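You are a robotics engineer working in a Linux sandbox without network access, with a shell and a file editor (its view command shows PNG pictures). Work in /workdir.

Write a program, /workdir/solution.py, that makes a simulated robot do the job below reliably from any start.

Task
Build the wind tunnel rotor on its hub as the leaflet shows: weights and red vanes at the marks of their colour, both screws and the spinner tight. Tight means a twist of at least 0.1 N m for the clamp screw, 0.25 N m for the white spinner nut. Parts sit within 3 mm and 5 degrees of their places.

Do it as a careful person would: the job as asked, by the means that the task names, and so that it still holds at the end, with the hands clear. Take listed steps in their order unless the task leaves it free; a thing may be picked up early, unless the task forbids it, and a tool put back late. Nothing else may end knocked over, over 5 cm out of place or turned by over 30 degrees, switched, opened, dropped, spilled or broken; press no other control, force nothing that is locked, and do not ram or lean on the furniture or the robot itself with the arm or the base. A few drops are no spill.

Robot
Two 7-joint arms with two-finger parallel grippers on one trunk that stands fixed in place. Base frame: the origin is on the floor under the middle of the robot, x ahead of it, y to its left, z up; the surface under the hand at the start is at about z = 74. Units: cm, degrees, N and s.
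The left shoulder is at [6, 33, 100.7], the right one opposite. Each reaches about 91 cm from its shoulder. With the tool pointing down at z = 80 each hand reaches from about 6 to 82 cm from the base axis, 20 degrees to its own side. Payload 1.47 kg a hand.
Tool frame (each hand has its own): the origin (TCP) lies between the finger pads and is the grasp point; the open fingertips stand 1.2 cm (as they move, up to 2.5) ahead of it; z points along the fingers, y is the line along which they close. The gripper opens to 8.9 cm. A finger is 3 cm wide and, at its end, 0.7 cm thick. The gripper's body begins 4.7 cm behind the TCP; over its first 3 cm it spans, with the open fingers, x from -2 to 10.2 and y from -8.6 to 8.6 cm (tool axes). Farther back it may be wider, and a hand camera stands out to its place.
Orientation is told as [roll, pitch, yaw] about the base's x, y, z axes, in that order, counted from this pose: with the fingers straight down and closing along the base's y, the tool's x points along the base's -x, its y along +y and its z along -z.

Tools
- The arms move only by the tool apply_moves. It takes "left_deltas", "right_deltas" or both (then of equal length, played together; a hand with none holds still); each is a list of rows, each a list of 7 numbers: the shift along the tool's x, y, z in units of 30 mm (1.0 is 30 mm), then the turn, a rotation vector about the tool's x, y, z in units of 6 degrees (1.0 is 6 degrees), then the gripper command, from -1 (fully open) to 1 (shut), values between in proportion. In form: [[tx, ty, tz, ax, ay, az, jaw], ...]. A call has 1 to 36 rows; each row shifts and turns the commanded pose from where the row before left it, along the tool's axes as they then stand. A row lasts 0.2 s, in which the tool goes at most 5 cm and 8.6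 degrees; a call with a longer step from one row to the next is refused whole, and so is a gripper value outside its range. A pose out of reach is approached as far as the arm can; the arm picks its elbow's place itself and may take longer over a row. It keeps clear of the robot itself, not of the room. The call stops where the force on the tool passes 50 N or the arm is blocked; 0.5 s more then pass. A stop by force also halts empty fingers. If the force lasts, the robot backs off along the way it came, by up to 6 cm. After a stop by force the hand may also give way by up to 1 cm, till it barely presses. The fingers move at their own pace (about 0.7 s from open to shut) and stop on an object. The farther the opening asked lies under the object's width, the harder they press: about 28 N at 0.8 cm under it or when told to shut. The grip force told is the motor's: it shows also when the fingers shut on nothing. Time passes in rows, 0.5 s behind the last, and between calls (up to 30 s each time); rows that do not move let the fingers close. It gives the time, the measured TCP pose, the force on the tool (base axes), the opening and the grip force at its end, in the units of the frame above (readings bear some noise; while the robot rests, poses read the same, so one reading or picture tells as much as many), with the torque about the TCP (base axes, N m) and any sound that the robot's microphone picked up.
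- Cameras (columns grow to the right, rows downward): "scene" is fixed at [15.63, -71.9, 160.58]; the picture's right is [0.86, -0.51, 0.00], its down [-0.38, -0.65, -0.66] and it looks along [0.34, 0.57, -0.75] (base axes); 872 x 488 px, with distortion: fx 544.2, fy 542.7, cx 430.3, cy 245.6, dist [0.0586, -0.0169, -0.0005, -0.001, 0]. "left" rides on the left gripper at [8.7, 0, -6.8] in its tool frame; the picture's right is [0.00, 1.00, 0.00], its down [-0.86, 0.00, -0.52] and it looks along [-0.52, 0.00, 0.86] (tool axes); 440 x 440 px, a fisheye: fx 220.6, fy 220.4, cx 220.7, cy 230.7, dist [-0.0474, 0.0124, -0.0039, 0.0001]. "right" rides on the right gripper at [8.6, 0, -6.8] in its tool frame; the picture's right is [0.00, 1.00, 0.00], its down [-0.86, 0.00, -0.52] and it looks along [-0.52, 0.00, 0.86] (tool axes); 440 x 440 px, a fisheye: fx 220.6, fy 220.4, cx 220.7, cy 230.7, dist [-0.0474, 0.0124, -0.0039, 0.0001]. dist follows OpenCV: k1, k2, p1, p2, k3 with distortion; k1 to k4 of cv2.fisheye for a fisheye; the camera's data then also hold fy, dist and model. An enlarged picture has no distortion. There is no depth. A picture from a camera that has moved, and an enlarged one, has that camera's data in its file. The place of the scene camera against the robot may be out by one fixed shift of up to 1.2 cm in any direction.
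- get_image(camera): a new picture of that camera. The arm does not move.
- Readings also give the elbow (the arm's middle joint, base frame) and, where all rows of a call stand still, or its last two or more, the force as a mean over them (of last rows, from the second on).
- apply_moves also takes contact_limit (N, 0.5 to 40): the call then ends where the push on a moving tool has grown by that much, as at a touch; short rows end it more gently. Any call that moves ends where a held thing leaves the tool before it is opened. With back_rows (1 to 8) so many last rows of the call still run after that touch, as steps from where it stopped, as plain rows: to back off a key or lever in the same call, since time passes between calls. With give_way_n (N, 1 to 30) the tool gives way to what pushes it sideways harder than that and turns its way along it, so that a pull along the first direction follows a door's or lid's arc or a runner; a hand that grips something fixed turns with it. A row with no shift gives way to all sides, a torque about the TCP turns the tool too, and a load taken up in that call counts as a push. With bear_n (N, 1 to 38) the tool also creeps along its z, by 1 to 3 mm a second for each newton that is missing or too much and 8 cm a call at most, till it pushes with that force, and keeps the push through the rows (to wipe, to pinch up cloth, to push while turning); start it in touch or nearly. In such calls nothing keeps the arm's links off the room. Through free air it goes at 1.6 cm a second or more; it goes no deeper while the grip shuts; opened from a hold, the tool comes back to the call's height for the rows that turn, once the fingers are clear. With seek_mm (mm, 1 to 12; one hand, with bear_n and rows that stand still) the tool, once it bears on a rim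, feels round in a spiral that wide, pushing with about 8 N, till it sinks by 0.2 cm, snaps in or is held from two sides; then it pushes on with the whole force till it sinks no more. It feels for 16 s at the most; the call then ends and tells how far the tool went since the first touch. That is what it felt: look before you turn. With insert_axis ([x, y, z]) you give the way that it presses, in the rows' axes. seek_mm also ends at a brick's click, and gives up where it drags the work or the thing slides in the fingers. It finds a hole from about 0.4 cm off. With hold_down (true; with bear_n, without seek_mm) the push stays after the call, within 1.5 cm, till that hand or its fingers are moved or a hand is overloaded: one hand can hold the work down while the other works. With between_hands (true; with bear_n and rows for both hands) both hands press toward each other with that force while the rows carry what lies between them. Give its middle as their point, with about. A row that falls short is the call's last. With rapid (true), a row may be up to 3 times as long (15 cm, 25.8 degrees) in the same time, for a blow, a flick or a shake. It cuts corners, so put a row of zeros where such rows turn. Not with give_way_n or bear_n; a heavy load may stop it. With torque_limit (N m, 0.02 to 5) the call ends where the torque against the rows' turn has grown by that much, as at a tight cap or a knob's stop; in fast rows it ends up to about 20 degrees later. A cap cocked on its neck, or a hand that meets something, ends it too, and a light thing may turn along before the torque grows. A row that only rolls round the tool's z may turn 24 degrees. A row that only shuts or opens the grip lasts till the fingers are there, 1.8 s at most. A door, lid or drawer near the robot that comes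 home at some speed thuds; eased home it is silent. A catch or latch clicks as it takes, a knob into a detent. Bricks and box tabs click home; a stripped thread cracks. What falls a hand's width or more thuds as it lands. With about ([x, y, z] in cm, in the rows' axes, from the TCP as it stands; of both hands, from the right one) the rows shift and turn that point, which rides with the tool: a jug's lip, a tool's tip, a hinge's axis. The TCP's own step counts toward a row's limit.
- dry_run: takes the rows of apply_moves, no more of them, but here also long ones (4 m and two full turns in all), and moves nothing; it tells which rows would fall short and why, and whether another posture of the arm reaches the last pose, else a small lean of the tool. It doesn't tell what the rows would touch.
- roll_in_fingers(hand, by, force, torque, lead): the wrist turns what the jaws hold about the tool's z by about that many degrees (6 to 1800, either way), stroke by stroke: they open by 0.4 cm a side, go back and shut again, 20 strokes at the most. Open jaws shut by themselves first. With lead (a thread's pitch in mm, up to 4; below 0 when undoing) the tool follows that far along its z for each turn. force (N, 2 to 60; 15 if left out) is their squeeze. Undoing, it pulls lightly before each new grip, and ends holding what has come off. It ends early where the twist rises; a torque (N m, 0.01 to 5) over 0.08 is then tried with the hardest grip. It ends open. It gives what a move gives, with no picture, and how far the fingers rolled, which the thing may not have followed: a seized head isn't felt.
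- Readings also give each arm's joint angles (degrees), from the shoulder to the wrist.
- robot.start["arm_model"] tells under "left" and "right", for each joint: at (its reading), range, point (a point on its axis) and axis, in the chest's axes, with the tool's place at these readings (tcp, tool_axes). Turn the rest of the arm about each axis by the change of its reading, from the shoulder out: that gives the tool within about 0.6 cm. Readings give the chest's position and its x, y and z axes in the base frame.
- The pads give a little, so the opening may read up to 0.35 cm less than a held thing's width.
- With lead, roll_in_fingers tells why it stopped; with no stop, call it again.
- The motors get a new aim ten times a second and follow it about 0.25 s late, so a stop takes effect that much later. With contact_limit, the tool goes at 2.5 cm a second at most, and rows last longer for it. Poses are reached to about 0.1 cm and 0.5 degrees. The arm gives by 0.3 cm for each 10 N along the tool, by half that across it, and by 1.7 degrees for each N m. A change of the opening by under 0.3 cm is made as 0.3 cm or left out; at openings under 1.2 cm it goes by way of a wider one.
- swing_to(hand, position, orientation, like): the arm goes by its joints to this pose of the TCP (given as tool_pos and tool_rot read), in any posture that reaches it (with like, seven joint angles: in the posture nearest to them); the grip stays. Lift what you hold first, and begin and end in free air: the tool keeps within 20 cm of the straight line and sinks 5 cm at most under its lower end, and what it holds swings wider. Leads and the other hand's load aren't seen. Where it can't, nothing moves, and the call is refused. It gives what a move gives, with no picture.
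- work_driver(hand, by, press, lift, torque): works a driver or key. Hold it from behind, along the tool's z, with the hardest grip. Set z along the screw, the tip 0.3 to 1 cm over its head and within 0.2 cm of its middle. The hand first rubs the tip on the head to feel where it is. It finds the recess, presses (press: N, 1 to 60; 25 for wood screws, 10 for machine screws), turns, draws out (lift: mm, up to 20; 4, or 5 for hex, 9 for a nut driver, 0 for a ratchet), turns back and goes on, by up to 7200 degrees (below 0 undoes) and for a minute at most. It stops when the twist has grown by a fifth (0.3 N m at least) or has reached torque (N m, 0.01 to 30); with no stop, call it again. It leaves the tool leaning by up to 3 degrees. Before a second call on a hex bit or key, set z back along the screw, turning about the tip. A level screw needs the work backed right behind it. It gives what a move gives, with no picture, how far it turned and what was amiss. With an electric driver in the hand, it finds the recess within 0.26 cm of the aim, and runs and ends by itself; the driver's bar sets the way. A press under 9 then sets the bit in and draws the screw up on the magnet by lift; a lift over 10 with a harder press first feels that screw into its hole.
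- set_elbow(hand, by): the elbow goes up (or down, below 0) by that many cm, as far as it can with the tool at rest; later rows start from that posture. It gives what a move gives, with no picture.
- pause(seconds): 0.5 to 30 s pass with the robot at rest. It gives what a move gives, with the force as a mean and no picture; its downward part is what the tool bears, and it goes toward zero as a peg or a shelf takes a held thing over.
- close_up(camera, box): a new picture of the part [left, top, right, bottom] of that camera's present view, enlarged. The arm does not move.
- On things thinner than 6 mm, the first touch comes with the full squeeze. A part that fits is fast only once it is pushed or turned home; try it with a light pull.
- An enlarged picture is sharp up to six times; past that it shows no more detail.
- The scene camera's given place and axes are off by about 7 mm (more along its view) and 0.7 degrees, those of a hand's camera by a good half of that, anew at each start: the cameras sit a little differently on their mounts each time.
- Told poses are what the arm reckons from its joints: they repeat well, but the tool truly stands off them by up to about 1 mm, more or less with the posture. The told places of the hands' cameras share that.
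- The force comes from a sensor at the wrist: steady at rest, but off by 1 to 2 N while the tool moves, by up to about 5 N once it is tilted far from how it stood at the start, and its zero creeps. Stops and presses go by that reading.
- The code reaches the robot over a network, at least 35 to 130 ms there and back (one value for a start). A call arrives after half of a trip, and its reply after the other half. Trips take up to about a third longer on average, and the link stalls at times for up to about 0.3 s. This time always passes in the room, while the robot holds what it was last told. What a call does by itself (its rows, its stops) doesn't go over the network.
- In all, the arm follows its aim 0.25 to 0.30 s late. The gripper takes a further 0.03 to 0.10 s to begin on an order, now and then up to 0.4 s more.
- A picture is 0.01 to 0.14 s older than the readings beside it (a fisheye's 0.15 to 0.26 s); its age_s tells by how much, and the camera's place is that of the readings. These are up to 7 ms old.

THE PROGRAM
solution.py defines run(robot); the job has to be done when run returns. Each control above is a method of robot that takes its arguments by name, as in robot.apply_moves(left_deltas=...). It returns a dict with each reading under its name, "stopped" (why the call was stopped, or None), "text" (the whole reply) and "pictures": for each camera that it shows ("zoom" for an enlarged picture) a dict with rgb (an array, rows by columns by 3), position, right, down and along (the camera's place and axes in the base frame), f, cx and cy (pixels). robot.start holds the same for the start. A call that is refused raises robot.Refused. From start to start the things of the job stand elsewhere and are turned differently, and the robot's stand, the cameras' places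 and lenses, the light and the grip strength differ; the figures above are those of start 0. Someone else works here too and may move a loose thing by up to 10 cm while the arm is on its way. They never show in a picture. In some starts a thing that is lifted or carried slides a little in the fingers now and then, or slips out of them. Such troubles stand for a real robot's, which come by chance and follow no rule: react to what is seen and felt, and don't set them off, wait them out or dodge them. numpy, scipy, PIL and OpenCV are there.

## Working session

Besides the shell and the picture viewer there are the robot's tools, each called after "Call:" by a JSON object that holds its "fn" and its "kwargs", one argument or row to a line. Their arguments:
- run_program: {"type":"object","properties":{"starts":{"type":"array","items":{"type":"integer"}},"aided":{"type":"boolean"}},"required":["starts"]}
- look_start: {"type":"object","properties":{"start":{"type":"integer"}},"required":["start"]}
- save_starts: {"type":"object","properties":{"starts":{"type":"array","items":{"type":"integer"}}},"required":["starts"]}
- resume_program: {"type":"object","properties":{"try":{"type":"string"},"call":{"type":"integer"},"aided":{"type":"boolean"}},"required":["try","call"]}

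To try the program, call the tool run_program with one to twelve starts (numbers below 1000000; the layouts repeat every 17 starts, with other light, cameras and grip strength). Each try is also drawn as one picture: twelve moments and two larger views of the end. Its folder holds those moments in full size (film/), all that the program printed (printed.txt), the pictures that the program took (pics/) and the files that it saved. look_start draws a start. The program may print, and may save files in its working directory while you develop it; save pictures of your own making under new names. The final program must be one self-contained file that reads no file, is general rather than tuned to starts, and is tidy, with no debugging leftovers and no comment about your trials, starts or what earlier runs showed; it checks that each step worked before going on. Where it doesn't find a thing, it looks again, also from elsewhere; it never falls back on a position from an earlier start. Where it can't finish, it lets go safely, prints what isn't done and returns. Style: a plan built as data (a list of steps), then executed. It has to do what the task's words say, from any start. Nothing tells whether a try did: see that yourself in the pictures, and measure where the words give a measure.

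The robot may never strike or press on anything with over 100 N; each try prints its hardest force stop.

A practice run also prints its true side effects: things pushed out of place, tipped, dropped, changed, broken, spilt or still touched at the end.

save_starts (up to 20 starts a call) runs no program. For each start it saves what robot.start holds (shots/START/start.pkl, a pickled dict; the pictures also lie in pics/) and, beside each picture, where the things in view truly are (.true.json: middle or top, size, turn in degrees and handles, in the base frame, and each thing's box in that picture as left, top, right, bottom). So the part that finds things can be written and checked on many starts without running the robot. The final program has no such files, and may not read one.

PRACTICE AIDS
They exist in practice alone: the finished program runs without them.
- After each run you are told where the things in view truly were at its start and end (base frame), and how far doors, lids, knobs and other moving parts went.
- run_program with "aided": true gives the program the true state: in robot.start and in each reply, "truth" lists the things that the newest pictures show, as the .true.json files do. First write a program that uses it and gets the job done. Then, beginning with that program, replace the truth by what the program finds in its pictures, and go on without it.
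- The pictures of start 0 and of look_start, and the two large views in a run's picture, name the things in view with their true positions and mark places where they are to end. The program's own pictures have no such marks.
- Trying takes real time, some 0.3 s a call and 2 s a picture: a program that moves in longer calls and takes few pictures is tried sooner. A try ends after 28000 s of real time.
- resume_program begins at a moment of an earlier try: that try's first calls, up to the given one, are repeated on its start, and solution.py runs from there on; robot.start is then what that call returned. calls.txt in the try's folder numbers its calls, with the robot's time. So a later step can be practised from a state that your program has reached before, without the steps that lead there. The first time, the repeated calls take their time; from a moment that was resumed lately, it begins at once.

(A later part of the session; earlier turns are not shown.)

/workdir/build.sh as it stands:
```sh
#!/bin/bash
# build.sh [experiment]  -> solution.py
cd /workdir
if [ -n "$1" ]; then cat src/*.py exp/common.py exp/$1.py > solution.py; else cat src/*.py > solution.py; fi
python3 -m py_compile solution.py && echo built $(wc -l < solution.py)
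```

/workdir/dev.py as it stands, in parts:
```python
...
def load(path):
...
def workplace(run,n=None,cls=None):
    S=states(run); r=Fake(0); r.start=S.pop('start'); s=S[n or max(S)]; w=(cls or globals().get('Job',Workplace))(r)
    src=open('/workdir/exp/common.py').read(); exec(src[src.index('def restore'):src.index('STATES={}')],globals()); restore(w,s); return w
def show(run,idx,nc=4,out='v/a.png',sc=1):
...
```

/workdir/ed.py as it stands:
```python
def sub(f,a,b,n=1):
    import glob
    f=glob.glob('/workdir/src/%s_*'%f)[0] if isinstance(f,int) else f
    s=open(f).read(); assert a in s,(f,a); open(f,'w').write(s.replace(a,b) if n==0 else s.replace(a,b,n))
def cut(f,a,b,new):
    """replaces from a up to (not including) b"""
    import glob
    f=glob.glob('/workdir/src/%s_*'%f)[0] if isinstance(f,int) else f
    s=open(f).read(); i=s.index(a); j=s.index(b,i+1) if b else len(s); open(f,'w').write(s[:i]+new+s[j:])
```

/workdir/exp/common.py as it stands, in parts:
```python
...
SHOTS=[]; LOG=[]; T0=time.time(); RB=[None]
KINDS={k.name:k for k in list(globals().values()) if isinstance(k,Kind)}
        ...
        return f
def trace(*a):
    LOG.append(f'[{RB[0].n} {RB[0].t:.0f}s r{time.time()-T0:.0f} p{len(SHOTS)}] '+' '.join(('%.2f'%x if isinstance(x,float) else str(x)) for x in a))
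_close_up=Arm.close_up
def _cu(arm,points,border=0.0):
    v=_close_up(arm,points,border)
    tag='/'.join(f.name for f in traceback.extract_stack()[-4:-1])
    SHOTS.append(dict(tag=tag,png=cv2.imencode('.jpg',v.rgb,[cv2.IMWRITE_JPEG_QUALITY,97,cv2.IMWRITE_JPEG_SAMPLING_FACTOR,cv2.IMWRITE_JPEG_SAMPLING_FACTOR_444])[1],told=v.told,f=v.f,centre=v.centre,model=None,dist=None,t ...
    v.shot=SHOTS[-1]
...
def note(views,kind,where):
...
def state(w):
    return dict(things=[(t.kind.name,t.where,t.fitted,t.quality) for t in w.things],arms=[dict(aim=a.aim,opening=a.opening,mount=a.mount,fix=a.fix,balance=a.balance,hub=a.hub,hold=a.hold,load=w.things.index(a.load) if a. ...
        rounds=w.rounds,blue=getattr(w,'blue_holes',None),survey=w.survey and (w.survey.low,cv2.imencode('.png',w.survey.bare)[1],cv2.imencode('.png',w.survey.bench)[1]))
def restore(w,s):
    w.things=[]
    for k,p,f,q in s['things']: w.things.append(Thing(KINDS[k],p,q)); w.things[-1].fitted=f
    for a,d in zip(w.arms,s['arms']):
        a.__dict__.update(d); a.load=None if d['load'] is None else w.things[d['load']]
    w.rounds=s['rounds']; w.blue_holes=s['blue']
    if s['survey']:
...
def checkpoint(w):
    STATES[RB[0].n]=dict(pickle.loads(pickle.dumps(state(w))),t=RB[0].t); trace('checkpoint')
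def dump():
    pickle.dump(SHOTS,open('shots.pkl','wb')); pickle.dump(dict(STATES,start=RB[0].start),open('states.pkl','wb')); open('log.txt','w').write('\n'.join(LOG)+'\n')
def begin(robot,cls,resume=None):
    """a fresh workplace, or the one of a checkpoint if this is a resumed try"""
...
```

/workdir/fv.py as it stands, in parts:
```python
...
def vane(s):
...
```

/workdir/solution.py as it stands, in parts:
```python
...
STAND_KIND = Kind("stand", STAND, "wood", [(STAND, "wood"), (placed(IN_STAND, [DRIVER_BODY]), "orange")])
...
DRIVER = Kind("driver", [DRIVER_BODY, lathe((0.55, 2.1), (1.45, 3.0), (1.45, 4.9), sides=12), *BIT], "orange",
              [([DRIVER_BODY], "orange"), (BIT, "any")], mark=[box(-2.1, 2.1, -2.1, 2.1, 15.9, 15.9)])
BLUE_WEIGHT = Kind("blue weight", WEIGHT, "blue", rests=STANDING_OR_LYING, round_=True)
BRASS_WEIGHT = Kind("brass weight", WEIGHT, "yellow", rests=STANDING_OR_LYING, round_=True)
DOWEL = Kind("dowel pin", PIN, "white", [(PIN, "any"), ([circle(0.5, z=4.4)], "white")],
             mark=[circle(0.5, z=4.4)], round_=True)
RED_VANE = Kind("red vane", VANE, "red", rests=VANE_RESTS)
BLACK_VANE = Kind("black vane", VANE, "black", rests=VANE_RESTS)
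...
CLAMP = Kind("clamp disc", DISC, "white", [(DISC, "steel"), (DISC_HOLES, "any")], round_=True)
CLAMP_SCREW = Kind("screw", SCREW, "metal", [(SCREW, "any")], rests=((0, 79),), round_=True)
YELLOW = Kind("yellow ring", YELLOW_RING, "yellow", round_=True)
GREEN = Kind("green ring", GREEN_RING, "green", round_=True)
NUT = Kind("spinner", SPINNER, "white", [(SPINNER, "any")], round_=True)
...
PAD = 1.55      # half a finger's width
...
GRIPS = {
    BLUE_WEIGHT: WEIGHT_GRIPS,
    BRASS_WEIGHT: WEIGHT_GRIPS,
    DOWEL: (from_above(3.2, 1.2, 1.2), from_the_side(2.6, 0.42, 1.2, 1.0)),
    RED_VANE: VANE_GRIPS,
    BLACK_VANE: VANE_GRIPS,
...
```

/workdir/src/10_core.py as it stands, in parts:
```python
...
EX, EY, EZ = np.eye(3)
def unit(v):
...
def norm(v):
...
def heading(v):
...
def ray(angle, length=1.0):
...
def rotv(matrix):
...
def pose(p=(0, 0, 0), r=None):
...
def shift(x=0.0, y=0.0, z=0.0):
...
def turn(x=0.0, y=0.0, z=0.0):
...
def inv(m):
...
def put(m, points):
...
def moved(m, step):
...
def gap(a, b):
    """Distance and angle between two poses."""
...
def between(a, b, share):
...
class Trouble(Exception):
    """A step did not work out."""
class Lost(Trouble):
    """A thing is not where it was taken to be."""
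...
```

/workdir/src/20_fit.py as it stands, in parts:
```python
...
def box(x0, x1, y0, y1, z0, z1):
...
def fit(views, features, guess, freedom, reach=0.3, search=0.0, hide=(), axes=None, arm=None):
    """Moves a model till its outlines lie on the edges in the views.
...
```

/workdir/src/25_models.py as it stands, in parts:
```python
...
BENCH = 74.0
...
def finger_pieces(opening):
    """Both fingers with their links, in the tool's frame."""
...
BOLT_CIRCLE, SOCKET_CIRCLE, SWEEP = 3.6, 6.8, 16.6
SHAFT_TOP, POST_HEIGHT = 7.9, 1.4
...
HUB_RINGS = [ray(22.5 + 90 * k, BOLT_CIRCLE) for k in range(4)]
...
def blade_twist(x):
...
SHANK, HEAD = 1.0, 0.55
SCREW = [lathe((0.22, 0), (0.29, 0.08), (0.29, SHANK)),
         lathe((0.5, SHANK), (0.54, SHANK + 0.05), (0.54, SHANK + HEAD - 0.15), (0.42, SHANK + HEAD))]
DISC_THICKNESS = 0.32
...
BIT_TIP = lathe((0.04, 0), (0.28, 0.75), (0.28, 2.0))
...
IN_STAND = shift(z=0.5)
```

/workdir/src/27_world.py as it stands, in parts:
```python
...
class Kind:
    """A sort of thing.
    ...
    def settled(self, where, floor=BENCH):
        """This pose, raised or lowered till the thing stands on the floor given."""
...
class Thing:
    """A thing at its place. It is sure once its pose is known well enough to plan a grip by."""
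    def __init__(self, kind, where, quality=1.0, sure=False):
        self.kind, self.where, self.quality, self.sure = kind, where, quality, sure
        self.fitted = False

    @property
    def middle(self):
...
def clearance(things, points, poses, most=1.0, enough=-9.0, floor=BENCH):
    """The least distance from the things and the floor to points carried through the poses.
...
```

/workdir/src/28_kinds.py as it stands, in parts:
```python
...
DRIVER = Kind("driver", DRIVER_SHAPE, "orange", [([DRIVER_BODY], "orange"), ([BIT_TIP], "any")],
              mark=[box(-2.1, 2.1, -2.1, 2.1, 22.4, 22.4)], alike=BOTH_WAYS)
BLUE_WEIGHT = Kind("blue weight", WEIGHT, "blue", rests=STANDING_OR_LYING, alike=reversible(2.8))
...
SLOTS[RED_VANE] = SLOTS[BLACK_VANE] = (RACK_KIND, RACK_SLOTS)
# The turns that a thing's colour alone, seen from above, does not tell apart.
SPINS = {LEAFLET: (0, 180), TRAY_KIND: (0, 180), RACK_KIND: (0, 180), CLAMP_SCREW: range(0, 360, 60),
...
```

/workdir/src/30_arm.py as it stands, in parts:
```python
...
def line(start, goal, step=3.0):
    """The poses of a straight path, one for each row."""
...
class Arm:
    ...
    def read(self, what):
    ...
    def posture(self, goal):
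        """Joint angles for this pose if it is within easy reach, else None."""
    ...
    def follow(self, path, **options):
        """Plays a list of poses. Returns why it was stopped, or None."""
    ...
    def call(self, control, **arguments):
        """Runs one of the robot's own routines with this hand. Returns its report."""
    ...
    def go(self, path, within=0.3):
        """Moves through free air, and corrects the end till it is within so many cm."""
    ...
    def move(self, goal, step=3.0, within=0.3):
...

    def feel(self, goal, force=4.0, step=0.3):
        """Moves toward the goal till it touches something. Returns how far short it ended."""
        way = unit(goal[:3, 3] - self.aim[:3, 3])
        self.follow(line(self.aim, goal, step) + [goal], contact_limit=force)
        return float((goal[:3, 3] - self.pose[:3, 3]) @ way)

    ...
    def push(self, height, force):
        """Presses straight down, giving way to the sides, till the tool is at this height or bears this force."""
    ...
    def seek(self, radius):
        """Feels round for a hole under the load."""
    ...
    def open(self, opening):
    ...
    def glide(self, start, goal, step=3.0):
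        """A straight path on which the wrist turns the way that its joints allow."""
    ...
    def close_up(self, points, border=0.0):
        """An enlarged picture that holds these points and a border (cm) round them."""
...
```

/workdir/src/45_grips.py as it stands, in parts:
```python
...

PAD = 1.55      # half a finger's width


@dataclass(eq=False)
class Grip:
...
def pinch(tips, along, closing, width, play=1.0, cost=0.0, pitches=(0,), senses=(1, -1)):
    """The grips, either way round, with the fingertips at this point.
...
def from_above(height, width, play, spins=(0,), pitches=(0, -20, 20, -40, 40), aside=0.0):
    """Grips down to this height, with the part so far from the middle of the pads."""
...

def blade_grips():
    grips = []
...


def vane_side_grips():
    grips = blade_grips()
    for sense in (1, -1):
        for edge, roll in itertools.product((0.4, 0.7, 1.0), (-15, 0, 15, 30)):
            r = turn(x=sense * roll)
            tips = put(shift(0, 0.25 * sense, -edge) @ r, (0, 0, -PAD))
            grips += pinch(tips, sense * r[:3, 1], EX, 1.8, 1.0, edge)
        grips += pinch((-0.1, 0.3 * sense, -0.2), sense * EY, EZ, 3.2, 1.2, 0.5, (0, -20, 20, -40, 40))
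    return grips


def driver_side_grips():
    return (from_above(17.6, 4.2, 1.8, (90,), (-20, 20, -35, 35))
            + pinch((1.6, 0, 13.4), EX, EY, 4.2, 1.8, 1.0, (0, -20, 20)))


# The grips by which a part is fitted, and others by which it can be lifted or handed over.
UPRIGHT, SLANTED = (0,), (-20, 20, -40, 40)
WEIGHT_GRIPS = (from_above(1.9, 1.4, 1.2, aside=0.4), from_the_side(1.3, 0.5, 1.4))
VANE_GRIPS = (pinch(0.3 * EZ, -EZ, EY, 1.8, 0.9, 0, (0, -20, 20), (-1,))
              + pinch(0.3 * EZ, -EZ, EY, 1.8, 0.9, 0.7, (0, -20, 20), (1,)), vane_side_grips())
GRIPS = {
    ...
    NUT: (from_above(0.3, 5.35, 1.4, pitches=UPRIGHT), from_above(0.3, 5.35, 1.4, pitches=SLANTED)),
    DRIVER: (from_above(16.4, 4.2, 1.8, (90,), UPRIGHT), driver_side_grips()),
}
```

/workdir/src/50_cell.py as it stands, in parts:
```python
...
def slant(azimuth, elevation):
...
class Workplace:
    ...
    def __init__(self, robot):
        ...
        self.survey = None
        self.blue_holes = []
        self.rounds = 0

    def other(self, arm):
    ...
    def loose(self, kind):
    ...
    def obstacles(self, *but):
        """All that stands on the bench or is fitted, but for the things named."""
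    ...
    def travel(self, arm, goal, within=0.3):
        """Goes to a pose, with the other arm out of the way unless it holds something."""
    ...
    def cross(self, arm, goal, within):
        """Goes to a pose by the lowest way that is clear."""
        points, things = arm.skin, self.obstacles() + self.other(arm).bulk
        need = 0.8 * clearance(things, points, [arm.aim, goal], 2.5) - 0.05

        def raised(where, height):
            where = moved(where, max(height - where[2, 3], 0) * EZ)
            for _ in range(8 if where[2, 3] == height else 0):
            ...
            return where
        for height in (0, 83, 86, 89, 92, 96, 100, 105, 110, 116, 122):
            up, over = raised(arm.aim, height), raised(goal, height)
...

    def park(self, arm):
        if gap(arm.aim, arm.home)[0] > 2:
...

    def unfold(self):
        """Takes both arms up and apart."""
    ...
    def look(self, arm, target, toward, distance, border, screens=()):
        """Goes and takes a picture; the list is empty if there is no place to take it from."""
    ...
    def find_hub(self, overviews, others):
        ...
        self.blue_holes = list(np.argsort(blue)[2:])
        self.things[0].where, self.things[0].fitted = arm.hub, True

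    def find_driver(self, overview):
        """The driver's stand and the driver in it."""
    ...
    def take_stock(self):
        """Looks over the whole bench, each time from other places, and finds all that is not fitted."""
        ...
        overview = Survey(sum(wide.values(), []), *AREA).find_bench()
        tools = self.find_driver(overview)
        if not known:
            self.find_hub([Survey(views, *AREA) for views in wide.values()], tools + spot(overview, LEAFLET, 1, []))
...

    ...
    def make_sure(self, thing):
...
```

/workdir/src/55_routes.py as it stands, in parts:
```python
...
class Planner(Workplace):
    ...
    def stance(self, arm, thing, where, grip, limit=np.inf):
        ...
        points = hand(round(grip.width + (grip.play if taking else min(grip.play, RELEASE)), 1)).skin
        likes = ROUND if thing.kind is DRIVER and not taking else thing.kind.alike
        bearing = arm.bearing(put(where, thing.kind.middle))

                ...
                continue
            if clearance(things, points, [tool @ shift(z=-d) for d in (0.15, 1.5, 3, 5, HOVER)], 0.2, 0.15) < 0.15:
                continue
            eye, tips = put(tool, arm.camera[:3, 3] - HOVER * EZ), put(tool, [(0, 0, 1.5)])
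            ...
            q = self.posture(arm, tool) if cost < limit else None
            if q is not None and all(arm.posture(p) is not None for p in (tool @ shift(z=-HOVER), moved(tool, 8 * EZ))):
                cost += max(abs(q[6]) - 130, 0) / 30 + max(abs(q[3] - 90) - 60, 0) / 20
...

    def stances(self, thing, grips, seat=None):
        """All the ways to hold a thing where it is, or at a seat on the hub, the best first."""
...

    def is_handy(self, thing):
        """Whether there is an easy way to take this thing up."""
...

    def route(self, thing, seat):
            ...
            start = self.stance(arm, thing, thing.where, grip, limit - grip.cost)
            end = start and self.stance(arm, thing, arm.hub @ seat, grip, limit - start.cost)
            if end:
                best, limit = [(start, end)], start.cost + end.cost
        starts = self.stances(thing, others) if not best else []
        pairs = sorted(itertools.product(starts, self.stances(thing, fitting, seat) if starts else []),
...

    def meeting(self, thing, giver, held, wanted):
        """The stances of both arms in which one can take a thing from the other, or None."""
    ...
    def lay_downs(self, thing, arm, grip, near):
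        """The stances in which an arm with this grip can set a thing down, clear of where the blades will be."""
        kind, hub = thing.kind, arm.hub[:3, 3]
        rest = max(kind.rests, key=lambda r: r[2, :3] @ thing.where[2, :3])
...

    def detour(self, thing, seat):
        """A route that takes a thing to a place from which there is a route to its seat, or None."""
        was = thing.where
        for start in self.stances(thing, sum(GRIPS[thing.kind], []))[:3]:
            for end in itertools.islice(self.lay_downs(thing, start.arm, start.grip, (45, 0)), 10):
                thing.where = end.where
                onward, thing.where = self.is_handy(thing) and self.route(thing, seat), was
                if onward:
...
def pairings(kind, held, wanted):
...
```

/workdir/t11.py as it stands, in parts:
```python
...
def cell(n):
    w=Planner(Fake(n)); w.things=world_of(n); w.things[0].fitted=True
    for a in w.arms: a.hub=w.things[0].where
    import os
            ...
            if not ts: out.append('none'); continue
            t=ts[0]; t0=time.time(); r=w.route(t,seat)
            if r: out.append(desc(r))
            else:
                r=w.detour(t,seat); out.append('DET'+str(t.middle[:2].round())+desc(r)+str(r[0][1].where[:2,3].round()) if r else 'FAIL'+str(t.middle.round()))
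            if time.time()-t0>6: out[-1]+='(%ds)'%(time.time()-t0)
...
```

```bash
cd /workdir && python3 - <<'EOF'
from ed import *
cut(45,"def blade_grips","# The grips by which",'''def vane_side_grips():
    """Grips on a vane that lies on either side: by its tenon, across its root and by its blade."""
    grips = []
    for side in (1, -1):
        for edge, roll in ((0.4, 15), (0.4, 0), (0.7, -15), (1.0, -15), (0.95, -30), (1.4, -45)):
            corner = shift(0, 0.25 * side, -edge) @ turn(x=side * roll)
            grips += pinch(put(corner, (0, 0, -PAD)), side * corner[:3, 1], EX, 1.8, 1.0, edge ** 2)
        grips += pinch((-0.1, 0.2 * side, -0.2), side * EY, EZ, 3.2, 1.0, 0.8, (0, -20, 20, -40, 40))
        for x in (5.5, 7.3, 9.0):
            cut = shift(x, 0, 0.7) @ turn(x=blade_twist(x))
            grips += pinch(cut[:3, 3], side * cut[:3, 1], cut[:3, 2], 0.5, 1.0, x / 5, (0, -25, 25))
    return grips


def driver_side_grips():
    """Slanted grips on the top of the driver, and grips from the side that leave its top free."""
    low = [grip for side in (EX, EY) for grip in pinch(1.6 * side + 13.5 * EZ, side, np.cross(EZ, side), 4.2, 1.8, 1)]
    return low + from_above(17.6, 4.2, 1.8, (0, 90), (-20, 20, -35, 35, -50, 50))


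''')
sub(45,"(from_above(16.4, 4.2, 1.8, (90,), UPRIGHT)","(from_above(16.4, 4.2, 1.8, (0, 90), UPRIGHT)")
sub(55,'''        likes = ROUND if thing.kind is DRIVER and not taking else thing.kind.alike
''','''        likes, headroom = (ROUND, 3) if thing.kind is DRIVER and not taking else (thing.kind.alike, HOVER)
''')
sub(55,'''            if clearance(things, points, [tool @ shift(z=-d) for d in (0.15, 1.5, 3, 5, HOVER)], 0.2, 0.15) < 0.15:
''','''            way_in = [tool @ shift(z=-d) for d in (0.15, 1.5, 3, 5, HOVER)]
            if clearance(things, points, way_in, 0.2, 0.15, BENCH - 0.05) < 0.15:
''')
sub(55,"all(arm.posture(p) is not None for p in (tool @ shift(z=-HOVER), moved(tool, 8 * EZ))):","all(arm.posture(moved(tool, headroom * up)) is not None for up in (-tool[:3, 2], EZ)):")
EOF
export OMP_NUM_THREADS=1; (timeout 560 python3 t11.py 0 1 2 6 7  > o1.txt 2>&1 & timeout 560 python3 t11.py 8 12 13 14 15  > o2.txt 2>&1; wait); cat o1.txt o2.txt | sed 's/bluw.*redv/redv/'
```

```text
0 8s redv: R>3t3w1.8[42,4,84] R>3t3w1.8[42,4,84] blav: R>9t42w0.5[33,4,85] R4 R4 R4 R4 R4 clad: L2 scrs: R3 R3 drid: R0 yelr: L2 grer: L3 spis: R3
1 11s redv: R>6t3w1.8[45,2,84] R5 blav: FAIL[ 49. -27.  75.] R>4t3w1.8[45,2,84] R>>4t16w1.8[43,2,90] R4 R4 R4 clad: L2 scrs: R3 R3 drid: R>>7t50w4.2[45,6,78] yelr: L7t20 grer: FAIL[59. -4. 75.] spis: R3
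2 10s redv: L4 R5 blav: L>3t3w1.8[41,2,84] R>3t3w1.8[40,6,84] R3 R4 R4 R4 clad: L2 scrs: L>5w0.6[43,-14,83] L3 drid: R>4t90w4.2[37,-5,79] yelr: L2 grer: L3 spis: R3
6 10s redv: R4 R5 blav: R>3t3w1.8[45,0,84] L>3t3w1.8[45,-4,84] R4 R4 R4 R>7t36w0.5[38,12,82] clad: L2 scrs: L>5w0.6[44,0,83] L8t20 drid: R0 yelr: L2 grer: L7t20 spis: R3
7 9s redv: L>3t3w1.8[35,-1,84] R5 blav: R>3t3w1.8[37,3,84] R4 R4 R4 R3t18 R>5t41w0.5[34,12,87] clad: L2 scrs: FAIL[39.  6. 74.] R3 drid: R1 yelr: L2 grer: R13t40 spis: R3
8 7s redv: R>>3t3w1.8[44,1,85] R>6t3w1.8[43,2,84] blav: R4 R4 R4 R4 R4 R>>5t3w1.8[45,9,90] clad: L12t40 scrs: FAIL[ 45. -10.  74.] R3 drid: R0 yelr: FAIL[ 59. -16.  75.] grer: R7t20 spis: R3
12 7s redv: R4 R6 blav: R>>3t3w1.8[40,-4,85] R4 R4 R4 R4 R>>3t3w1.8[58,6,85] clad: R2 scrs: R3 R3 drid: R1 yelr: R8t20 grer: L8t20 spis: none
13 7s redv: R>4t41w0.5[39,2,82] R5 blav: R>5t3w1.8[45,2,84] R4 R4 R4 R4 FAIL[ 90. -30.  75.] clad: L3 scrs: R3 R3 drid: R0 yelr: L2 grer: L3 spis: R3
14 8s redv: R4 L9t20 blav: L>4t3w1.8[42,-2,84] R>>3t15w3.2[41,0,88] R4 R4 R4 R>6t3w1.8[42,2,89] clad: L2 scrs: FAIL[46. -2. 74.] R3 drid: R1 yelr: R2 grer: FAIL[ 61. -10.  75.] spis: R3
15 7s redv: R4 R5 blav: R>3t3w1.8[45,2,84] R>4t3w1.8[45,2,84] R>>4t16w1.8[44,1,90] R4 R4 R4 clad: L2 scrs: L3 L3 drid: R1 yelr: L2 grer: L3 spis: R3
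```

```bash
cd /workdir && python3 - <<'EOF'
from ed import *
# seats are poses in the base frame
cut(55,"    def stances","    def is_handy",'''    def stances(self, thing, where, grips):
        """All the ways to hold a thing at this pose, the best first."""
        found = (self.stance(arm, thing, where, grip) for arm in self.arms for grip in grips)
        return sorted(filter(None, found), key=lambda s: s.cost)

''')
sub(55,"self.stance(arm, thing, arm.hub @ seat, grip, limit - start.cost)","self.stance(arm, thing, seat, grip, limit - start.cost)")
cut(55,"        starts = self.stances(thing, others)","    def meeting",'''        return best or self.relay(thing, self.stances(thing, thing.where, others), seat, fitting)

    def relay(self, thing, starts, seat, grips):
        """A route from one of these stances on which the thing changes hands once or twice, or None."""
        pairs = itertools.product(starts, self.stances(thing, seat, grips) if starts else [])
        for start, end in sorted(pairs, key=lambda p: p[0].cost + p[1].cost + 5 * (p[0].arm is p[1].arm)):
            helper = self.other(start.arm)
            if end.arm is helper:
                meeting = self.meeting(thing, start.arm, start.grip, end.grip)
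                if meeting:
                    return [(start, meeting[0]), (meeting[1], end)]
                continue
            for grip in sorted(GRIPS[thing.kind][1], key=lambda g: g.cost + 1.5 * self.failures[helper, g]):
                back = pairings(thing.kind, start.grip, grip) and self.meeting(thing, helper, grip, end.grip)
                forth = back and self.meeting(thing, start.arm, start.grip, grip)
                if forth:
                    return [(start, forth[0]), (forth[1], back[0]), (back[1], end)]
        return None

''')
sub(55,"kind, hub = thing.kind, arm.hub[:3, 3]","kind, hub = thing.kind, self.hub[:3, 3]")
sub(55,"self.stances(thing, sum(GRIPS[thing.kind], []))[:3]","self.stances(thing, was, sum(GRIPS[thing.kind], []))[:3]")
sub(55,'''    def detour(self, thing, seat):
        """A route that takes a thing to a place from which there is a route to its seat, or None."""''','''    def detour(self, thing, seat=None):
        """A route to a handy place on the bench, one with a route to the seat if that is given, or None."""''')
sub(55,"self.is_handy(thing) and self.route(thing, seat), was","self.is_handy(thing) and (seat is None or self.route(thing, seat)), was")
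sub(50,"        self.blue_holes = []\n","        self.hub, self.blue_holes = None, []\n")
sub(50,"self.things[0].where, self.things[0].fitted = arm.hub, True","self.hub = self.things[0].where = arm.hub\n        self.things[0].fitted = True")
sub(50,"        tools = self.find_driver(overview)\n","        tools = self.loose(STAND_KIND) + self.loose(DRIVER) if self.loose(DRIVER) else self.find_driver(overview)\n")
cut(50,"        points, things = arm.skin, self.obstacles() + self.other(arm).bulk","\n        def raised",'''        points, things = arm.skin, self.obstacles() + self.other(arm).bulk
        at_ends = 0.8 * clearance(things, points, [arm.aim, goal], 2.5) - 0.05
        far, angle = gap(arm.aim, goal)
''')
cut(50,"        for height in (0, 83","    def park",'''        ways = []
        for height in (0, 83, 86, 89, 92, 96, 100, 105, 110, 116, 122):
            up, over = raised(arm.aim, height), raised(goal, height)
            rise, across, sink = line(arm.aim, up), [up, *arm.glide(up, over), over], line(over, goal)
            spare = min(clearance(things, points, part, need, need - 2) - need for part, need in
                        ((across, at_ends if far < 9 and angle < 20 else 2.0), (rise + sink, min(at_ends, 0.1))))
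            ways.append((spare, rise + across + sink))
            if spare >= 0:
                break
        trace("no clear way", max(way[0] for way in ways)) if spare < 0 else None
        arm.go(max(ways, key=lambda way: way[0])[1], within)

''')
sub(28,'''              mark=[box(-2.1, 2.1, -2.1, 2.1, 22.4, 22.4)], alike=BOTH_WAYS)''','''              rests=((90, 0),), mark=[box(-2.1, 2.1, -2.1, 2.1, 22.4, 22.4)])''')
sub(28,"# The turns that a thing's colour","SLOTS[DRIVER] = (STAND_KIND, [IN_STAND])\n# The turns that a thing's colour")
sub(45,'''    low = [grip for side in (EX, EY) for grip in pinch(1.6 * side + 13.5 * EZ, side, np.cross(EZ, side), 4.2, 1.8, 1)]
    return low + from_above(17.6, 4.2, 1.8, (0, 90), (-20, 20, -35, 35, -50, 50))''','''    low = [grip for a in SQUARE for grip in pinch(ray(a, 1.6) + 13.5 * EZ, ray(a), ray(a + 90), 4.2, 1.8, 1)]
    return low + from_above(17.6, 4.2, 1.8, SQUARE, (-20, 20, -35, 35, -50, 50))''')
sub(45,"1.8, (0, 90), UPRIGHT)","1.8, SQUARE, UPRIGHT)")
sub(45,"# half a finger's width\n","# half a finger's width\nSQUARE = (0, 90, 180, 270)\n")
sub(30,'''    def feel(self, goal, force=4.0, step=0.3):
        """Moves toward the goal till it touches something. Returns how far short it ended."""
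        way = unit(goal[:3, 3] - self.aim[:3, 3])
        self.follow(line(self.aim, goal, step) + [goal], contact_limit=force)
''','''    def feel(self, goal, force=4.0, step=0.4, via=None):
        """Moves toward the goal till it touches something. Returns how far short it ended."""
        via = between(self.aim, goal, 0.1) if via is None else via
        way = unit(goal[:3, 3] - via[:3, 3])
        self.follow(line(self.aim, via, step) + line(via, goal, step) + [goal], contact_limit=force)
''')
sub('/workdir/t11.py',"    for a in w.arms: a.hub=w.things[0].where","    for a in w.arms: w.hub=a.hub=w.things[0].where")
sub('/workdir/t11.py',"r=w.route(t,seat)","r=w.route(t,w.hub@seat)")
sub('/workdir/t11.py',"r=w.detour(t,seat)","r=w.detour(t,w.hub@seat)")
EOF
cat > src/60_handling.py <<'EOF'


# ---------------------------------------------------------------- handling

# depth: from how far above its seat a part may meet something. entered: within what height of
# its seat it is surely in its last guide.
Fitting = namedtuple("Fitting", "depth entered")
FITTINGS = {BLUE_WEIGHT: Fitting(1.6, 1.25), BRASS_WEIGHT: Fitting(1.6, 1.25), DOWEL: Fitting(1.6, 1.5),
            RED_VANE: Fitting(1.8, 1.4), BLACK_VANE: Fitting(1.8, 1.4), CLAMP: Fitting(6.5, 1.0),
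            CLAMP_SCREW: Fitting(0.5, 0.25), YELLOW: Fitting(4.4, 2.4), GREEN: Fitting(2.6, 0.7),
            NUT: Fitting(0.4, 0.2), DRIVER: Fitting(6.5, 5.0)}


class Handler(Planner):
    """Takes things up, carries them and puts them in or down."""

    def sight(self, arm, thing):
        """Where the arm's camera shows a thing to lie, or None if it is not at its place."""
        view = arm.close_up(thing.corners, 1.5)
        where, share = fit([view], thing.kind.features, thing.where, (0.5, 0.5, 0, 0, 0, 4), 0.25, 0.7,
                           self.obstacles(thing))
        far, angle = gap(where, thing.where)
        trace("sight", thing.kind.name, (where - thing.where)[:2, 3], angle, share)
        note([view], thing.kind, where)
        return where if share > 0.35 and far < 0.7 and angle < 8 else None

    def reach_for(self, arm, thing, grip):
        """From where it hovers, brings the open fingers round a thing."""
        goal = thing.where @ grip.tool
        short = arm.feel(goal, step=0.5, via=goal @ shift(z=1.5 - HOVER))
        trace("reach", short, (inv(goal) @ arm.pose)[:3, 3])
        if short > 0.35:
            thing.sure = False
            raise Trouble(f"the fingers met something on their way to the {thing.kind.name}")

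    def close_on(self, arm, thing, grip):
        arm.open(0)
        trace("width", arm.width, grip.width)
        if not max(0.15, grip.width - 0.45) < arm.width < grip.width + 0.35:
            thing.sure = False
            raise Trouble(f"the fingers closed to {arm.width:.1f} cm, which is not the {thing.kind.name}'s width")
        arm.load, arm.grip = thing, grip

    def take(self, thing, stance):
        """Grips a thing and lifts it clear."""
        _, arm, grip, thing.where = stance
        arm.opening = grip.width + grip.play
        for _ in range(2):
            self.travel(arm, thing.where @ grip.tool @ shift(z=-HOVER))
            where = self.sight(arm, thing)
            if where is None:
                thing.sure = False
                raise Lost(f"the {thing.kind.name} is not where it was")
            thing.where = where
            self.reach_for(arm, thing, grip)
            where = self.sight(arm, thing)
            if where is not None and gap(where, thing.where)[0] < 0.35:
                break
        self.close_on(arm, thing, grip)
        self.lift(arm)

    def lift(self, arm):
        """Draws the load straight up till it is free of whatever it stands in."""
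        thing = arm.load
        heights = np.arange(1.0, 8.0)
        near = [clearance(self.obstacles(), thing.kind.skin, [moved(thing.where, d * EZ)]) < 0.5 for d in heights]
        if arm.feel(moved(arm.aim, (1.5 + max(heights * near)) * EZ), 25, 0.5) > 0.7:
            self.let_go(arm)
            raise Trouble(f"the {thing.kind.name} does not come free")

    def let_go(self, arm):
        """Opens the fingers a little and draws the hand back."""
        if arm.load and arm.load is not self.other(arm).load:
            arm.load.sure = False
        arm.load = None
        if arm.width > arm.opening + 0.12:
            arm.open(arm.width + RELEASE)
        arm.follow(line(arm.aim, arm.aim @ shift(z=-HOVER), 1.5))
        arm.aim = arm.pose

    def hand_over(self, giving, taking):
        giver, taker = giving.arm, taking.arm
        thing, features = giver.load, giver.load.kind.features
        self.travel(giver, giving.where @ giver.grip.tool)
        taker.opening = taking.grip.width + taking.grip.play
        where = taking.where
        for _ in range(3):
            hover = where @ taking.grip.tool @ shift(z=-HOVER)
            self.travel(taker, hover)
            views = [arm.close_up(put(where, thing.kind.corners), 1.2) for arm in (taker, giver)]
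            fingers = [Thing(Kind("fingers", finger_pieces(giver.width)), giver.pose)]
            where, share = fit(views, features, where, (0.5, 0.15, 0.5, 3, 10, 3), 0.3, 0.8, fingers, giver.pose[:3, :3])
            where, _ = fit(views[:1], features, where, (0.1, 0.1, 0, 0, 0, 0), 0.15, 0, fingers, taker.pose[:3, :3])
            trace("handover", (inv(taking.where) @ where)[:3, 3], rotv(inv(taking.where) @ where), share)
            note(views, thing.kind, where)
            if share < 0.3:
                raise Trouble(f"the {thing.kind.name} is not to be made out in the {giver.name} hand")
            if gap(hover, where @ taking.grip.tool @ shift(z=-HOVER))[0] < 1.5:
                break
        giver.grip, thing.where = replace(giver.grip, tool=inv(where) @ giver.pose), where
        self.reach_for(taker, thing, taking.grip)
        self.close_on(taker, thing, taking.grip)
        self.let_go(giver)

    def carry(self, thing, route):
        """Takes a thing up unless it is held, and hands it on as the route says. Returns the last stance."""
        self.failures.update((start.arm, start.grip) for start, _ in route)
        trace("route", thing.kind.name, thing.middle, [(s.arm.name, s.grip.width, round(s.cost + e.cost, 1)) for s, e in route])
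        if route[0][0].arm.load is not thing:
            self.take(thing, route[0][0])
        for (_, giving), (taking, _) in zip(route, route[1:]):
            self.hand_over(giving, taking)
        return route[-1][1]

    def check_load(self, arm, thorough=False):
        """Sees how the load sits in the fingers. If it has shifted, the other hand's camera looks too."""
        thing, features, things = arm.load, arm.load.kind.features, self.obstacles()
        view = arm.close_up(thing.corners, 1.2)
        guess, axes = view.tool @ inv(arm.grip.tool), view.tool[:3, :3]
        spin = 2 if thing.kind is CLAMP else 0
        where, share = fit([view], features, guess, (0.2, 0.05, 0, 0, 0, spin), 0.2, 0.5, things, axes)
        trace("load", (inv(view.tool) @ where - inv(arm.grip.tool))[:3, 3], gap(where, guess)[1], share)
        if thorough or share < 0.45 or gap(where, guess)[0] > 0.22:
            helper = self.other(arm)
            side = axes[:, 1] * np.sign(axes[:, 1] @ (helper.chain.shoulder - thing.middle))
            views = self.look(helper, thing.middle, slant(heading(side), 25), 14 + 1.5 * thing.kind.radius,
                              thing.kind.radius + 1.5, things)
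            self.park(helper)
            where, share = fit([view, *views], features, guess, (1, 0.05, 1, 0, 15, 2 * spin), 0.5, 1.2, things, axes)
            where, _ = fit([view], features, where, (0.1, 0.05, 0, 0, 0, 0), 0.15, 0, things, axes)
            trace("load2", (inv(view.tool) @ where - inv(arm.grip.tool))[:3, 3], gap(where, guess)[1], share, len(views))
            note(views, thing.kind, where)
            if share < 0.3:
                raise Trouble(f"the {thing.kind.name} is not to be made out in the {arm.name} hand")
        note([view], thing.kind, where)
        arm.grip = replace(arm.grip, tool=inv(where) @ view.tool)

    def insert(self, arm, seat):
        """Puts the load into its seat, and keeps hold of it."""
        kind = arm.load.kind
        depth, entered = FITTINGS[kind]
        for attempt in range(3):
            self.travel(arm, moved(seat, (depth + 2) * EZ) @ arm.grip.tool)
            self.check_load(arm, attempt > 0)
            goal = seat @ arm.grip.tool
            arm.move(moved(goal, (depth + 0.4) * EZ), within=0.06)
            for touch in range(3):
                left = arm.feel(moved(arm.aim, (goal[2, 3] - 0.5 - arm.aim[2, 3]) * EZ), step=0.3) - 0.5
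                trace("insert", kind.name, left, arm.read("force"), (arm.pose - goal)[:2, 3])
                if left < entered:
                    if left > 0.25:
                        left = arm.push(goal[2, 3] + 0.1, 20) - goal[2, 3]
                        trace("pushed", left)
                    if left < max(0.25, entered - 0.5):
                        return
                if touch < 2:
                    arm.seek(0.35)
            self.lift(arm)
        raise Trouble(f"the {kind.name} does not go into its place")

    def set_down(self, arm, where):
        goal = where @ arm.grip.tool
        self.travel(arm, moved(goal, 3 * EZ))
        arm.feel(moved(goal, -1.5 * EZ))
        self.let_go(arm)

    def put_aside(self, thing, seat=None):
        """Moves a thing to a handy place on the bench."""
        route = self.detour(thing, seat)
        if not route:
            thing.sure = False
            raise Trouble(f"there is no way to get at the {thing.kind.name}")
        end = self.carry(thing, route)
        self.set_down(end.arm, end.where)

    def put_away(self, arm):
        """Frees a hand: the driver goes back into its stand, anything else onto the bench."""
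        thing = arm.load
        self.lift(arm)
        if thing.kind is DRIVER:
            seat, start = self.loose(STAND_KIND)[0].where @ IN_STAND, Stance(0, arm, arm.grip, thing.where)
            end = self.stance(arm, thing, seat, arm.grip)
            route = [(start, end)] if end else self.relay(thing, [start], seat, sum(GRIPS[DRIVER], []))
            if route:
                arm = self.carry(thing, route).arm
                self.insert(arm, seat)
                self.let_go(arm)
                thing.where, thing.sure = seat, True
                return
        end = next(self.lay_downs(thing, arm, arm.grip, thing.middle[:2]), None)
        place = self.free_places(thing, (45, 15 * arm.side), thing.kind.radius + 3, 1)[0]
        self.set_down(arm, end.where if end else thing.kind.settled(moved(thing.where, place - thing.middle)))

    def free_hands(self):
        """Gets both hands empty and clear of everything."""
        for arm in sorted(self.arms, key=lambda a: bool(a.load)):
            if arm.load:
                self.put_away(arm)
            elif clearance(self.obstacles() + self.other(arm).bulk, arm.skin, [arm.aim], 1.5) < 1.5:
                self.let_go(arm)
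EOF
cat > src/70_job.py <<'EOF'


# ----------------------------------------------------------------- the job

SCREW_SET, BIT_HOME = 1.22, 1.83        # above the hub: a loose screw's foot, the bit's tip in a tight one
SPINNER_SET, SPINNER_HOME = 7.5, 6.6    # the spinner's foot on the end of its thread, and when it is tight
SCREW_TWIST, SPINNER_TWIST = 0.3, 0.4   # N m
# How the fingertips are put on top of a part to feel its height and to press it home.
TOUCHES = {kind: from_above(top, opening, 0, (0,) if kind.round else SQUARE, (0, -20, 20)) for kind, top, opening in (
    (BLUE_WEIGHT, 2.8, 0), (BRASS_WEIGHT, 2.8, 0), (DOWEL, 4.4, 0), (RED_VANE, 1.38, 0), (BLACK_VANE, 1.38, 0),
    (CLAMP, 2.1, 2.4), (YELLOW, 1.8, 3.0), (GREEN, 1.3, 3.0), (NUT, 5.6, 0))}


class Job(Handler):
    """The steps of the build."""

    def part_at(self, kind, seat):
        return next((t for t in self.things if t.fitted and t.kind is kind and gap(t.where, seat)[0] < 1.5), None)

    def as_reckoned(self, arm, where):
        """A pose at the hub, as this arm has to be told it."""
        return arm.hub @ inv(self.hub) @ where

    def next_part(self, kind, seat):
        """The loose thing of this kind that is nearest to the seat. Looks for one if none is known."""
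        for _ in range(12):
            if not self.loose(kind):
                self.take_stock()
            thing = min(self.loose(kind), key=lambda t: norm(t.middle - seat[:3, 3]), default=None)
            if not thing:
                break
            thing = thing if thing.sure else self.make_sure(thing)
            if thing:
                return thing
        raise Lost(f"no {kind.name} is to be seen")

    def clear_the_way(self, vane, seat):
        """Moves aside the parts that this vane's blade would shut in."""
        blade = Thing(vane.kind, seat)
        blade.fitted = True
        for thing in self.obstacles(vane):
            if thing.kind in GRIPS and not thing.fitted and norm(thing.middle - blade.middle) < 22:
                self.things.append(blade)
                stays_handy = self.is_handy(thing)
                self.things.remove(blade)
                if not stays_handy and self.is_handy(thing):
                    thing = thing if thing.sure else self.make_sure(thing)
                    if thing:
                        self.put_aside(thing)

    def bring(self, kind, seat):
        """Gets a thing of this kind into a hand that can fit it. Returns the stance to fit it in."""
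        for _ in range(3):
            thing = self.next_part(kind, seat)
            if kind in (RED_VANE, BLACK_VANE):
                self.clear_the_way(thing, seat)
            route = self.route(thing, seat)
            if route:
                return self.carry(thing, route)
            self.put_aside(thing, seat)
        raise Trouble(f"there is no way to bring the {kind.name} to its place")

    def height_of(self, arm, thing, seat, press):
        """Feels how far a part stands above its seat, after pressing it down if that is asked."""
        stance = next(filter(None, (self.stance(a, thing, seat, grip) for grip in sorted(
            TOUCHES[thing.kind], key=lambda g: g.cost) for a in (arm, self.other(arm)))), None)
        if not stance:
            raise Trouble(f"the top of the {thing.kind.name} is out of reach")
        arm, goal = stance.arm, self.as_reckoned(stance.arm, stance.where) @ stance.grip.tool
        arm.opening = stance.grip.width
        self.travel(arm, moved(goal, 2.5 * EZ), 0.15)
        height = arm.feel(moved(goal, -0.8 * EZ), step=0.3) - 0.8
        trace("height", thing.kind.name, height)
        if press and height > 0.12:
            arm.push(goal[2, 3], 36)
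            height = arm.feel(moved(arm.aim, -0.8 * EZ), step=0.2) * 0 + arm.pose[2, 3] - goal[2, 3]
            trace("pressed", height)
        self.let_go(arm)
        return height

    def fit_part(self, kind, seat):
        _, arm, _, where = self.bring(kind, seat)
        thing = arm.load
        self.insert(arm, self.as_reckoned(arm, where))
        self.let_go(arm)
        thing.where = seat.copy()
        if kind is CLAMP_SCREW:
            if self.sight(arm, thing) is None:
                raise Lost("the screw did not stay in its hole")
        else:
            height = self.height_of(arm, thing, seat, True)
            if abs(height) > 0.25:
                thing.where, thing.sure = moved(seat, height * EZ), height > 0
                raise Trouble(f"the top of the {kind.name} is {height:.1f} cm off its height")
        thing.fitted = True

    def aim_driver(self, arm, screw, head):
        """Sets the bit over a screw's head. A touch on the disc beside it tells how far the bit stands out."""
        outward = unit((head - arm.hub)[:3, 3] * (1, 1, 0))
        beside = moved(head, 1.6 * outward + (POST_HEIGHT + DISC_THICKNESS + arm.hub[2, 3] - head[2, 3]) * EZ)
        self.travel(arm, moved(beside, 3.5 * EZ) @ arm.grip.tool)
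        self.check_load(arm)
        arm.move(moved(beside, 2 * EZ) @ arm.grip.tool)
        longer = arm.feel(moved(beside, -1.5 * EZ) @ arm.grip.tool, 3, 0.3) - 1.5
        trace("bit", longer)
        if longer < -1.3:
            raise Trouble("the bit does not reach the disc")
        arm.grip = replace(arm.grip, tool=shift(z=longer) @ arm.grip.tool)
        arm.move(moved(head, 1.6 * outward + 0.7 * EZ) @ arm.grip.tool, 1.0)
        view = arm.close_up([head[:3, 3], arm.load.where[:3, 3]], 2.0)
        tip, _ = fit([view], [([BIT_TIP], "any")], view.tool @ inv(arm.grip.tool), (0.2, 0.2, 0, 0, 0, 0), 0.25, 0.4)
        where, share = fit([view], [(SCREW[1:], "any")], moved(head, -(SHANK + HEAD) * EZ), (0.1, 0.1, 0, 0, 0, 0), 0.2)
        trace("aim", (tip - view.tool @ inv(arm.grip.tool))[:2, 3], (where - head)[:2, 3], share)
        note([view], DRIVER, tip)
        note([view], CLAMP_SCREW, where)
        if share < 0.25:
            screw.fitted = screw.sure = False
            raise Lost("the screw is not in its hole")
        arm.grip = replace(arm.grip, tool=inv(tip) @ view.tool)
        arm.move(pose(put(where, (0, 0, SHANK + HEAD + 0.7)), head[:3, :3]) @ arm.grip.tool, 1.0, 0.06)

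    def tighten_screw(self, kind, seat):
        screw, head = self.part_at(kind, seat), seat @ shift(z=SHANK + HEAD)
        stance = next((self.stance(arm, arm.load, head, arm.grip) for arm in self.arms if arm.load), None)
        if not stance:
            self.free_hands()
            stance = self.bring(DRIVER, head)
        arm = stance.arm
        self.aim_driver(arm, screw, self.as_reckoned(arm, stance.where))
        for _ in range(3):
            report = arm.call("work_driver", by=3600, press=10, lift=4, torque=SCREW_TWIST)
            height = arm.load.where[2, 3] - arm.hub[2, 3] - BIT_HOME
            trace("driven", height)
            screw.tight = "twist" in report and abs(height) < 0.3
            if screw.tight or arm.reading["stopped"]:
                break
        self.lift(arm)
        if not screw.tight:
            raise Trouble(f"the screw is not tight; the bit ended {height:.1f} cm above its depth")

    def start_spinner(self, kind, seat):
        _, arm, _, where = self.bring(kind, seat)
        self.insert(arm, self.as_reckoned(arm, where))
        spinner = arm.load
        spinner.where, spinner.fitted = seat.copy(), True
        self.roll(arm, 540)
        self.let_go(arm)

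    def roll(self, arm, by):
        """Turns the spinner down its thread. Tells whether it has come tight."""
        arm.load = None
        report = arm.call("roll_in_fingers", by=by, lead=1.5, torque=SPINNER_TWIST)
        arm.opening = arm.width
        return "torque asked for" in report

    def tighten_spinner(self, kind, seat):
        spinner = self.part_at(kind, seat)
        stances = self.stances(spinner, spinner.where, GRIPS[kind][0])
        if not stances:
            raise Trouble("the spinner is out of reach")
        _, arm, grip, where = stances[0]
        goal = self.as_reckoned(arm, moved(where, -0.3 * EZ)) @ grip.tool
        arm.opening = grip.width + grip.play
        self.travel(arm, goal @ shift(z=-HOVER), 0.1)
        tight = arm.feel(goal, step=0.5) < 0.35 and any(self.roll(arm, 1800) for _ in range(6))
        self.let_go(arm)
        height = self.height_of(arm, spinner, moved(seat, (SPINNER_HOME - SPINNER_SET) * EZ), False)
        spinner.tight = tight and abs(height) < 0.25
        if not spinner.tight:
            raise Trouble(f"the spinner is not tight; its top is {height:.1f} cm off its height")

    def is_fitted(self, kind, seat):
        return bool(self.part_at(kind, seat))

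    def is_tight(self, kind, seat):
        return self.is_fitted(kind, seat) and self.part_at(kind, seat).tight

    def put_back(self, kind, seat):
        self.free_hands()

    def is_back(self, kind, seat):
        return not any(arm.load for arm in self.arms)


Step = namedtuple("Step", "name action check kind seat")


def make_plan(hub, blue_holes):
    """The steps in the leaflet's order, with their seats in the base frame."""
    def fitting(kind, seats):
        return [Step(f"fit {kind.name} {i + 1}", Job.fit_part, Job.is_fitted, kind, hub @ seat)
                for i, seat in enumerate(seats)]
    holes = [pose(ring - 1.6 * EZ) for ring in HUB_RINGS]
    sockets = [turn(z=45 * k) @ shift(x=SOCKET_CIRCLE) for k in range(8)]
    screws = [pose(ray(angle, BOLT_CIRCLE) + SCREW_SET * EZ) for angle in (67.5, 247.5)]
    return [
        *fitting(BLUE_WEIGHT, [holes[k] for k in range(4) if k in blue_holes]),
        *fitting(BRASS_WEIGHT, [holes[k] for k in range(4) if k not in blue_holes]),
        *fitting(DOWEL, [pose(ray(angle, BOLT_CIRCLE) - 1.6 * EZ) for angle in (-22.5, 157.5)]),
        *fitting(RED_VANE, sockets[::4]),
        *fitting(BLACK_VANE, sockets[1:4] + sockets[5:]),
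        *fitting(CLAMP, [turn(z=67.5) @ shift(z=POST_HEIGHT)]),
        *fitting(CLAMP_SCREW, screws),
        *(Step(f"tighten screw {i + 1}", Job.tighten_screw, Job.is_tight, CLAMP_SCREW, hub @ seat)
          for i, seat in enumerate(screws)),
        Step("put the driver back", Job.put_back, Job.is_back, DRIVER, None),
        *fitting(YELLOW, [shift(z=3.5)]),
        *fitting(GREEN, [shift(z=5.3)]),
        Step("start the spinner on its thread", Job.start_spinner, Job.is_fitted, NUT, hub @ shift(z=SPINNER_SET)),
        Step("tighten the spinner", Job.tighten_spinner, Job.is_tight, NUT, hub @ shift(z=SPINNER_SET)),
    ]


def attempt(robot, name, action, *arguments):
    """Runs an action and tells whether it went through."""
    try:
        action(*arguments)
    except (Trouble, robot.Refused) as trouble:
        print(f"{name}: {trouble}")
        trace("TROUBLE", name, trouble)
        return False
    return True


def execute(robot, job, plan):
    """Works at the first step that is not done till all are done, or till one has failed too often."""
    tries = Counter()
    while True:
        step = next((s for s in plan if not s.check(job, s.kind, s.seat)), None)
        if not step or tries[step.name] >= 6:
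            return
        tries[step.name] += 1
        trace("STEP", step.name)
        if attempt(robot, step.name, step.action, job, step.kind, step.seat):
            job.failures.clear()
        elif not any(attempt(robot, "free the hands", job.free_hands) for _ in range(4)):
            return


def run(robot):
    job = Job(robot)
    job.unfold()
    if not any(attempt(robot, "look over the bench", job.take_stock) for _ in range(3)):
        print("Not done: the whole build, as the hub was not found.")
        return
    plan = make_plan(job.hub, job.blue_holes)
    execute(robot, job, plan)
    for arm in job.arms:
        attempt(robot, "clear the hands", job.park, arm)
    left = [step.name for step in plan if not step.check(job, step.kind, step.seat)]
    print("Not done: " + ", ".join(left) if left else "The rotor is built.")
EOF
python3 - <<'EOF'
import sys; sys.path.insert(0,'/workdir')
from ed import *
sub(27,"        self.fitted = False\n","        self.fitted = self.tight = False\n")
sub(55,"likes, headroom = (ROUND, 3) if thing.kind is DRIVER and not taking else (thing.kind.alike, HOVER)",
"at_work = thing.kind is DRIVER and gap(where, self.hub)[0] < 8\n        likes, headroom = (ROUND, 3.5) if at_work else (thing.kind.alike, HOVER)")
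f='/workdir/exp/common.py'
sub(f,"t.where,t.fitted,t.quality)","t.where,t.fitted,t.quality,t.sure,t.tight)")
sub(f,"hold=a.hold,","grip=a.grip and (a.grip.tool,a.grip.width,a.grip.play,a.grip.cost),")
sub(f,"rounds=w.rounds,","rounds=w.rounds,hub=w.hub,")
sub(f,"for k,p,f,q in s['things']: w.things.append(Thing(KINDS[k],p,q)); w.things[-1].fitted=f","for k,p,f,q,u,t in s['things']: w.things.append(Thing(KINDS[k],p,q,u)); w.things[-1].fitted=f; w.things[-1].tight=t")
sub(f,"a.__dict__.update(d);","a.__dict__.update(d); a.grip=a.grip and Grip(*a.grip);")
sub(f,"w.rounds=s['rounds'];","w.rounds=s['rounds']; w.hub=s['hub'];")
sub(f,"def trace(*a):\n","W=[]\ndef trace(*a):\n    if a[0]=='STEP':\n        checkpoint(W[0]); dump()\n        if a[1]==globals().get('STOP'): raise KeyError('stop')\n    if a[0]=='TROUBLE' and sum('TROUBLE' in l for l in LOG)>=globals().get('MAXT',99): LOG.append('[ '+str(a)); raise KeyError('stop')\n")
sub(f,"; trace('checkpoint')","")
sub(f,"    pickle.dump(SHOTS,open('shots.pkl','wb')); ","    ")
open('/workdir/exp/full.py','w').write('''
RESUME=None; STOP=None; MAXT=4
def run(robot):
    w=begin(robot,Job,RESUME); W.append(w)
    try:
        if w.hub is None: w.unfold(); w.take_stock()
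        plan=make_plan(w.hub,w.blue_holes); execute(robot,w,plan)
        for arm in w.arms: w.park(arm)
        print('left',[s.name for s in plan if not s.check(w,s.kind,s.seat)][:2])
    except Exception as e:
        print('stop' if isinstance(e,KeyError) and e.args==('stop',) else traceback.format_exc()[-900:])
    finally:
        dump(); pickle.dump(SHOTS,open('shots.pkl','wb')); print('real',int(time.time()-T0),'cpu',int(time.process_time()))
''')
EOF
./build.sh full
```

```text
built 2121
```

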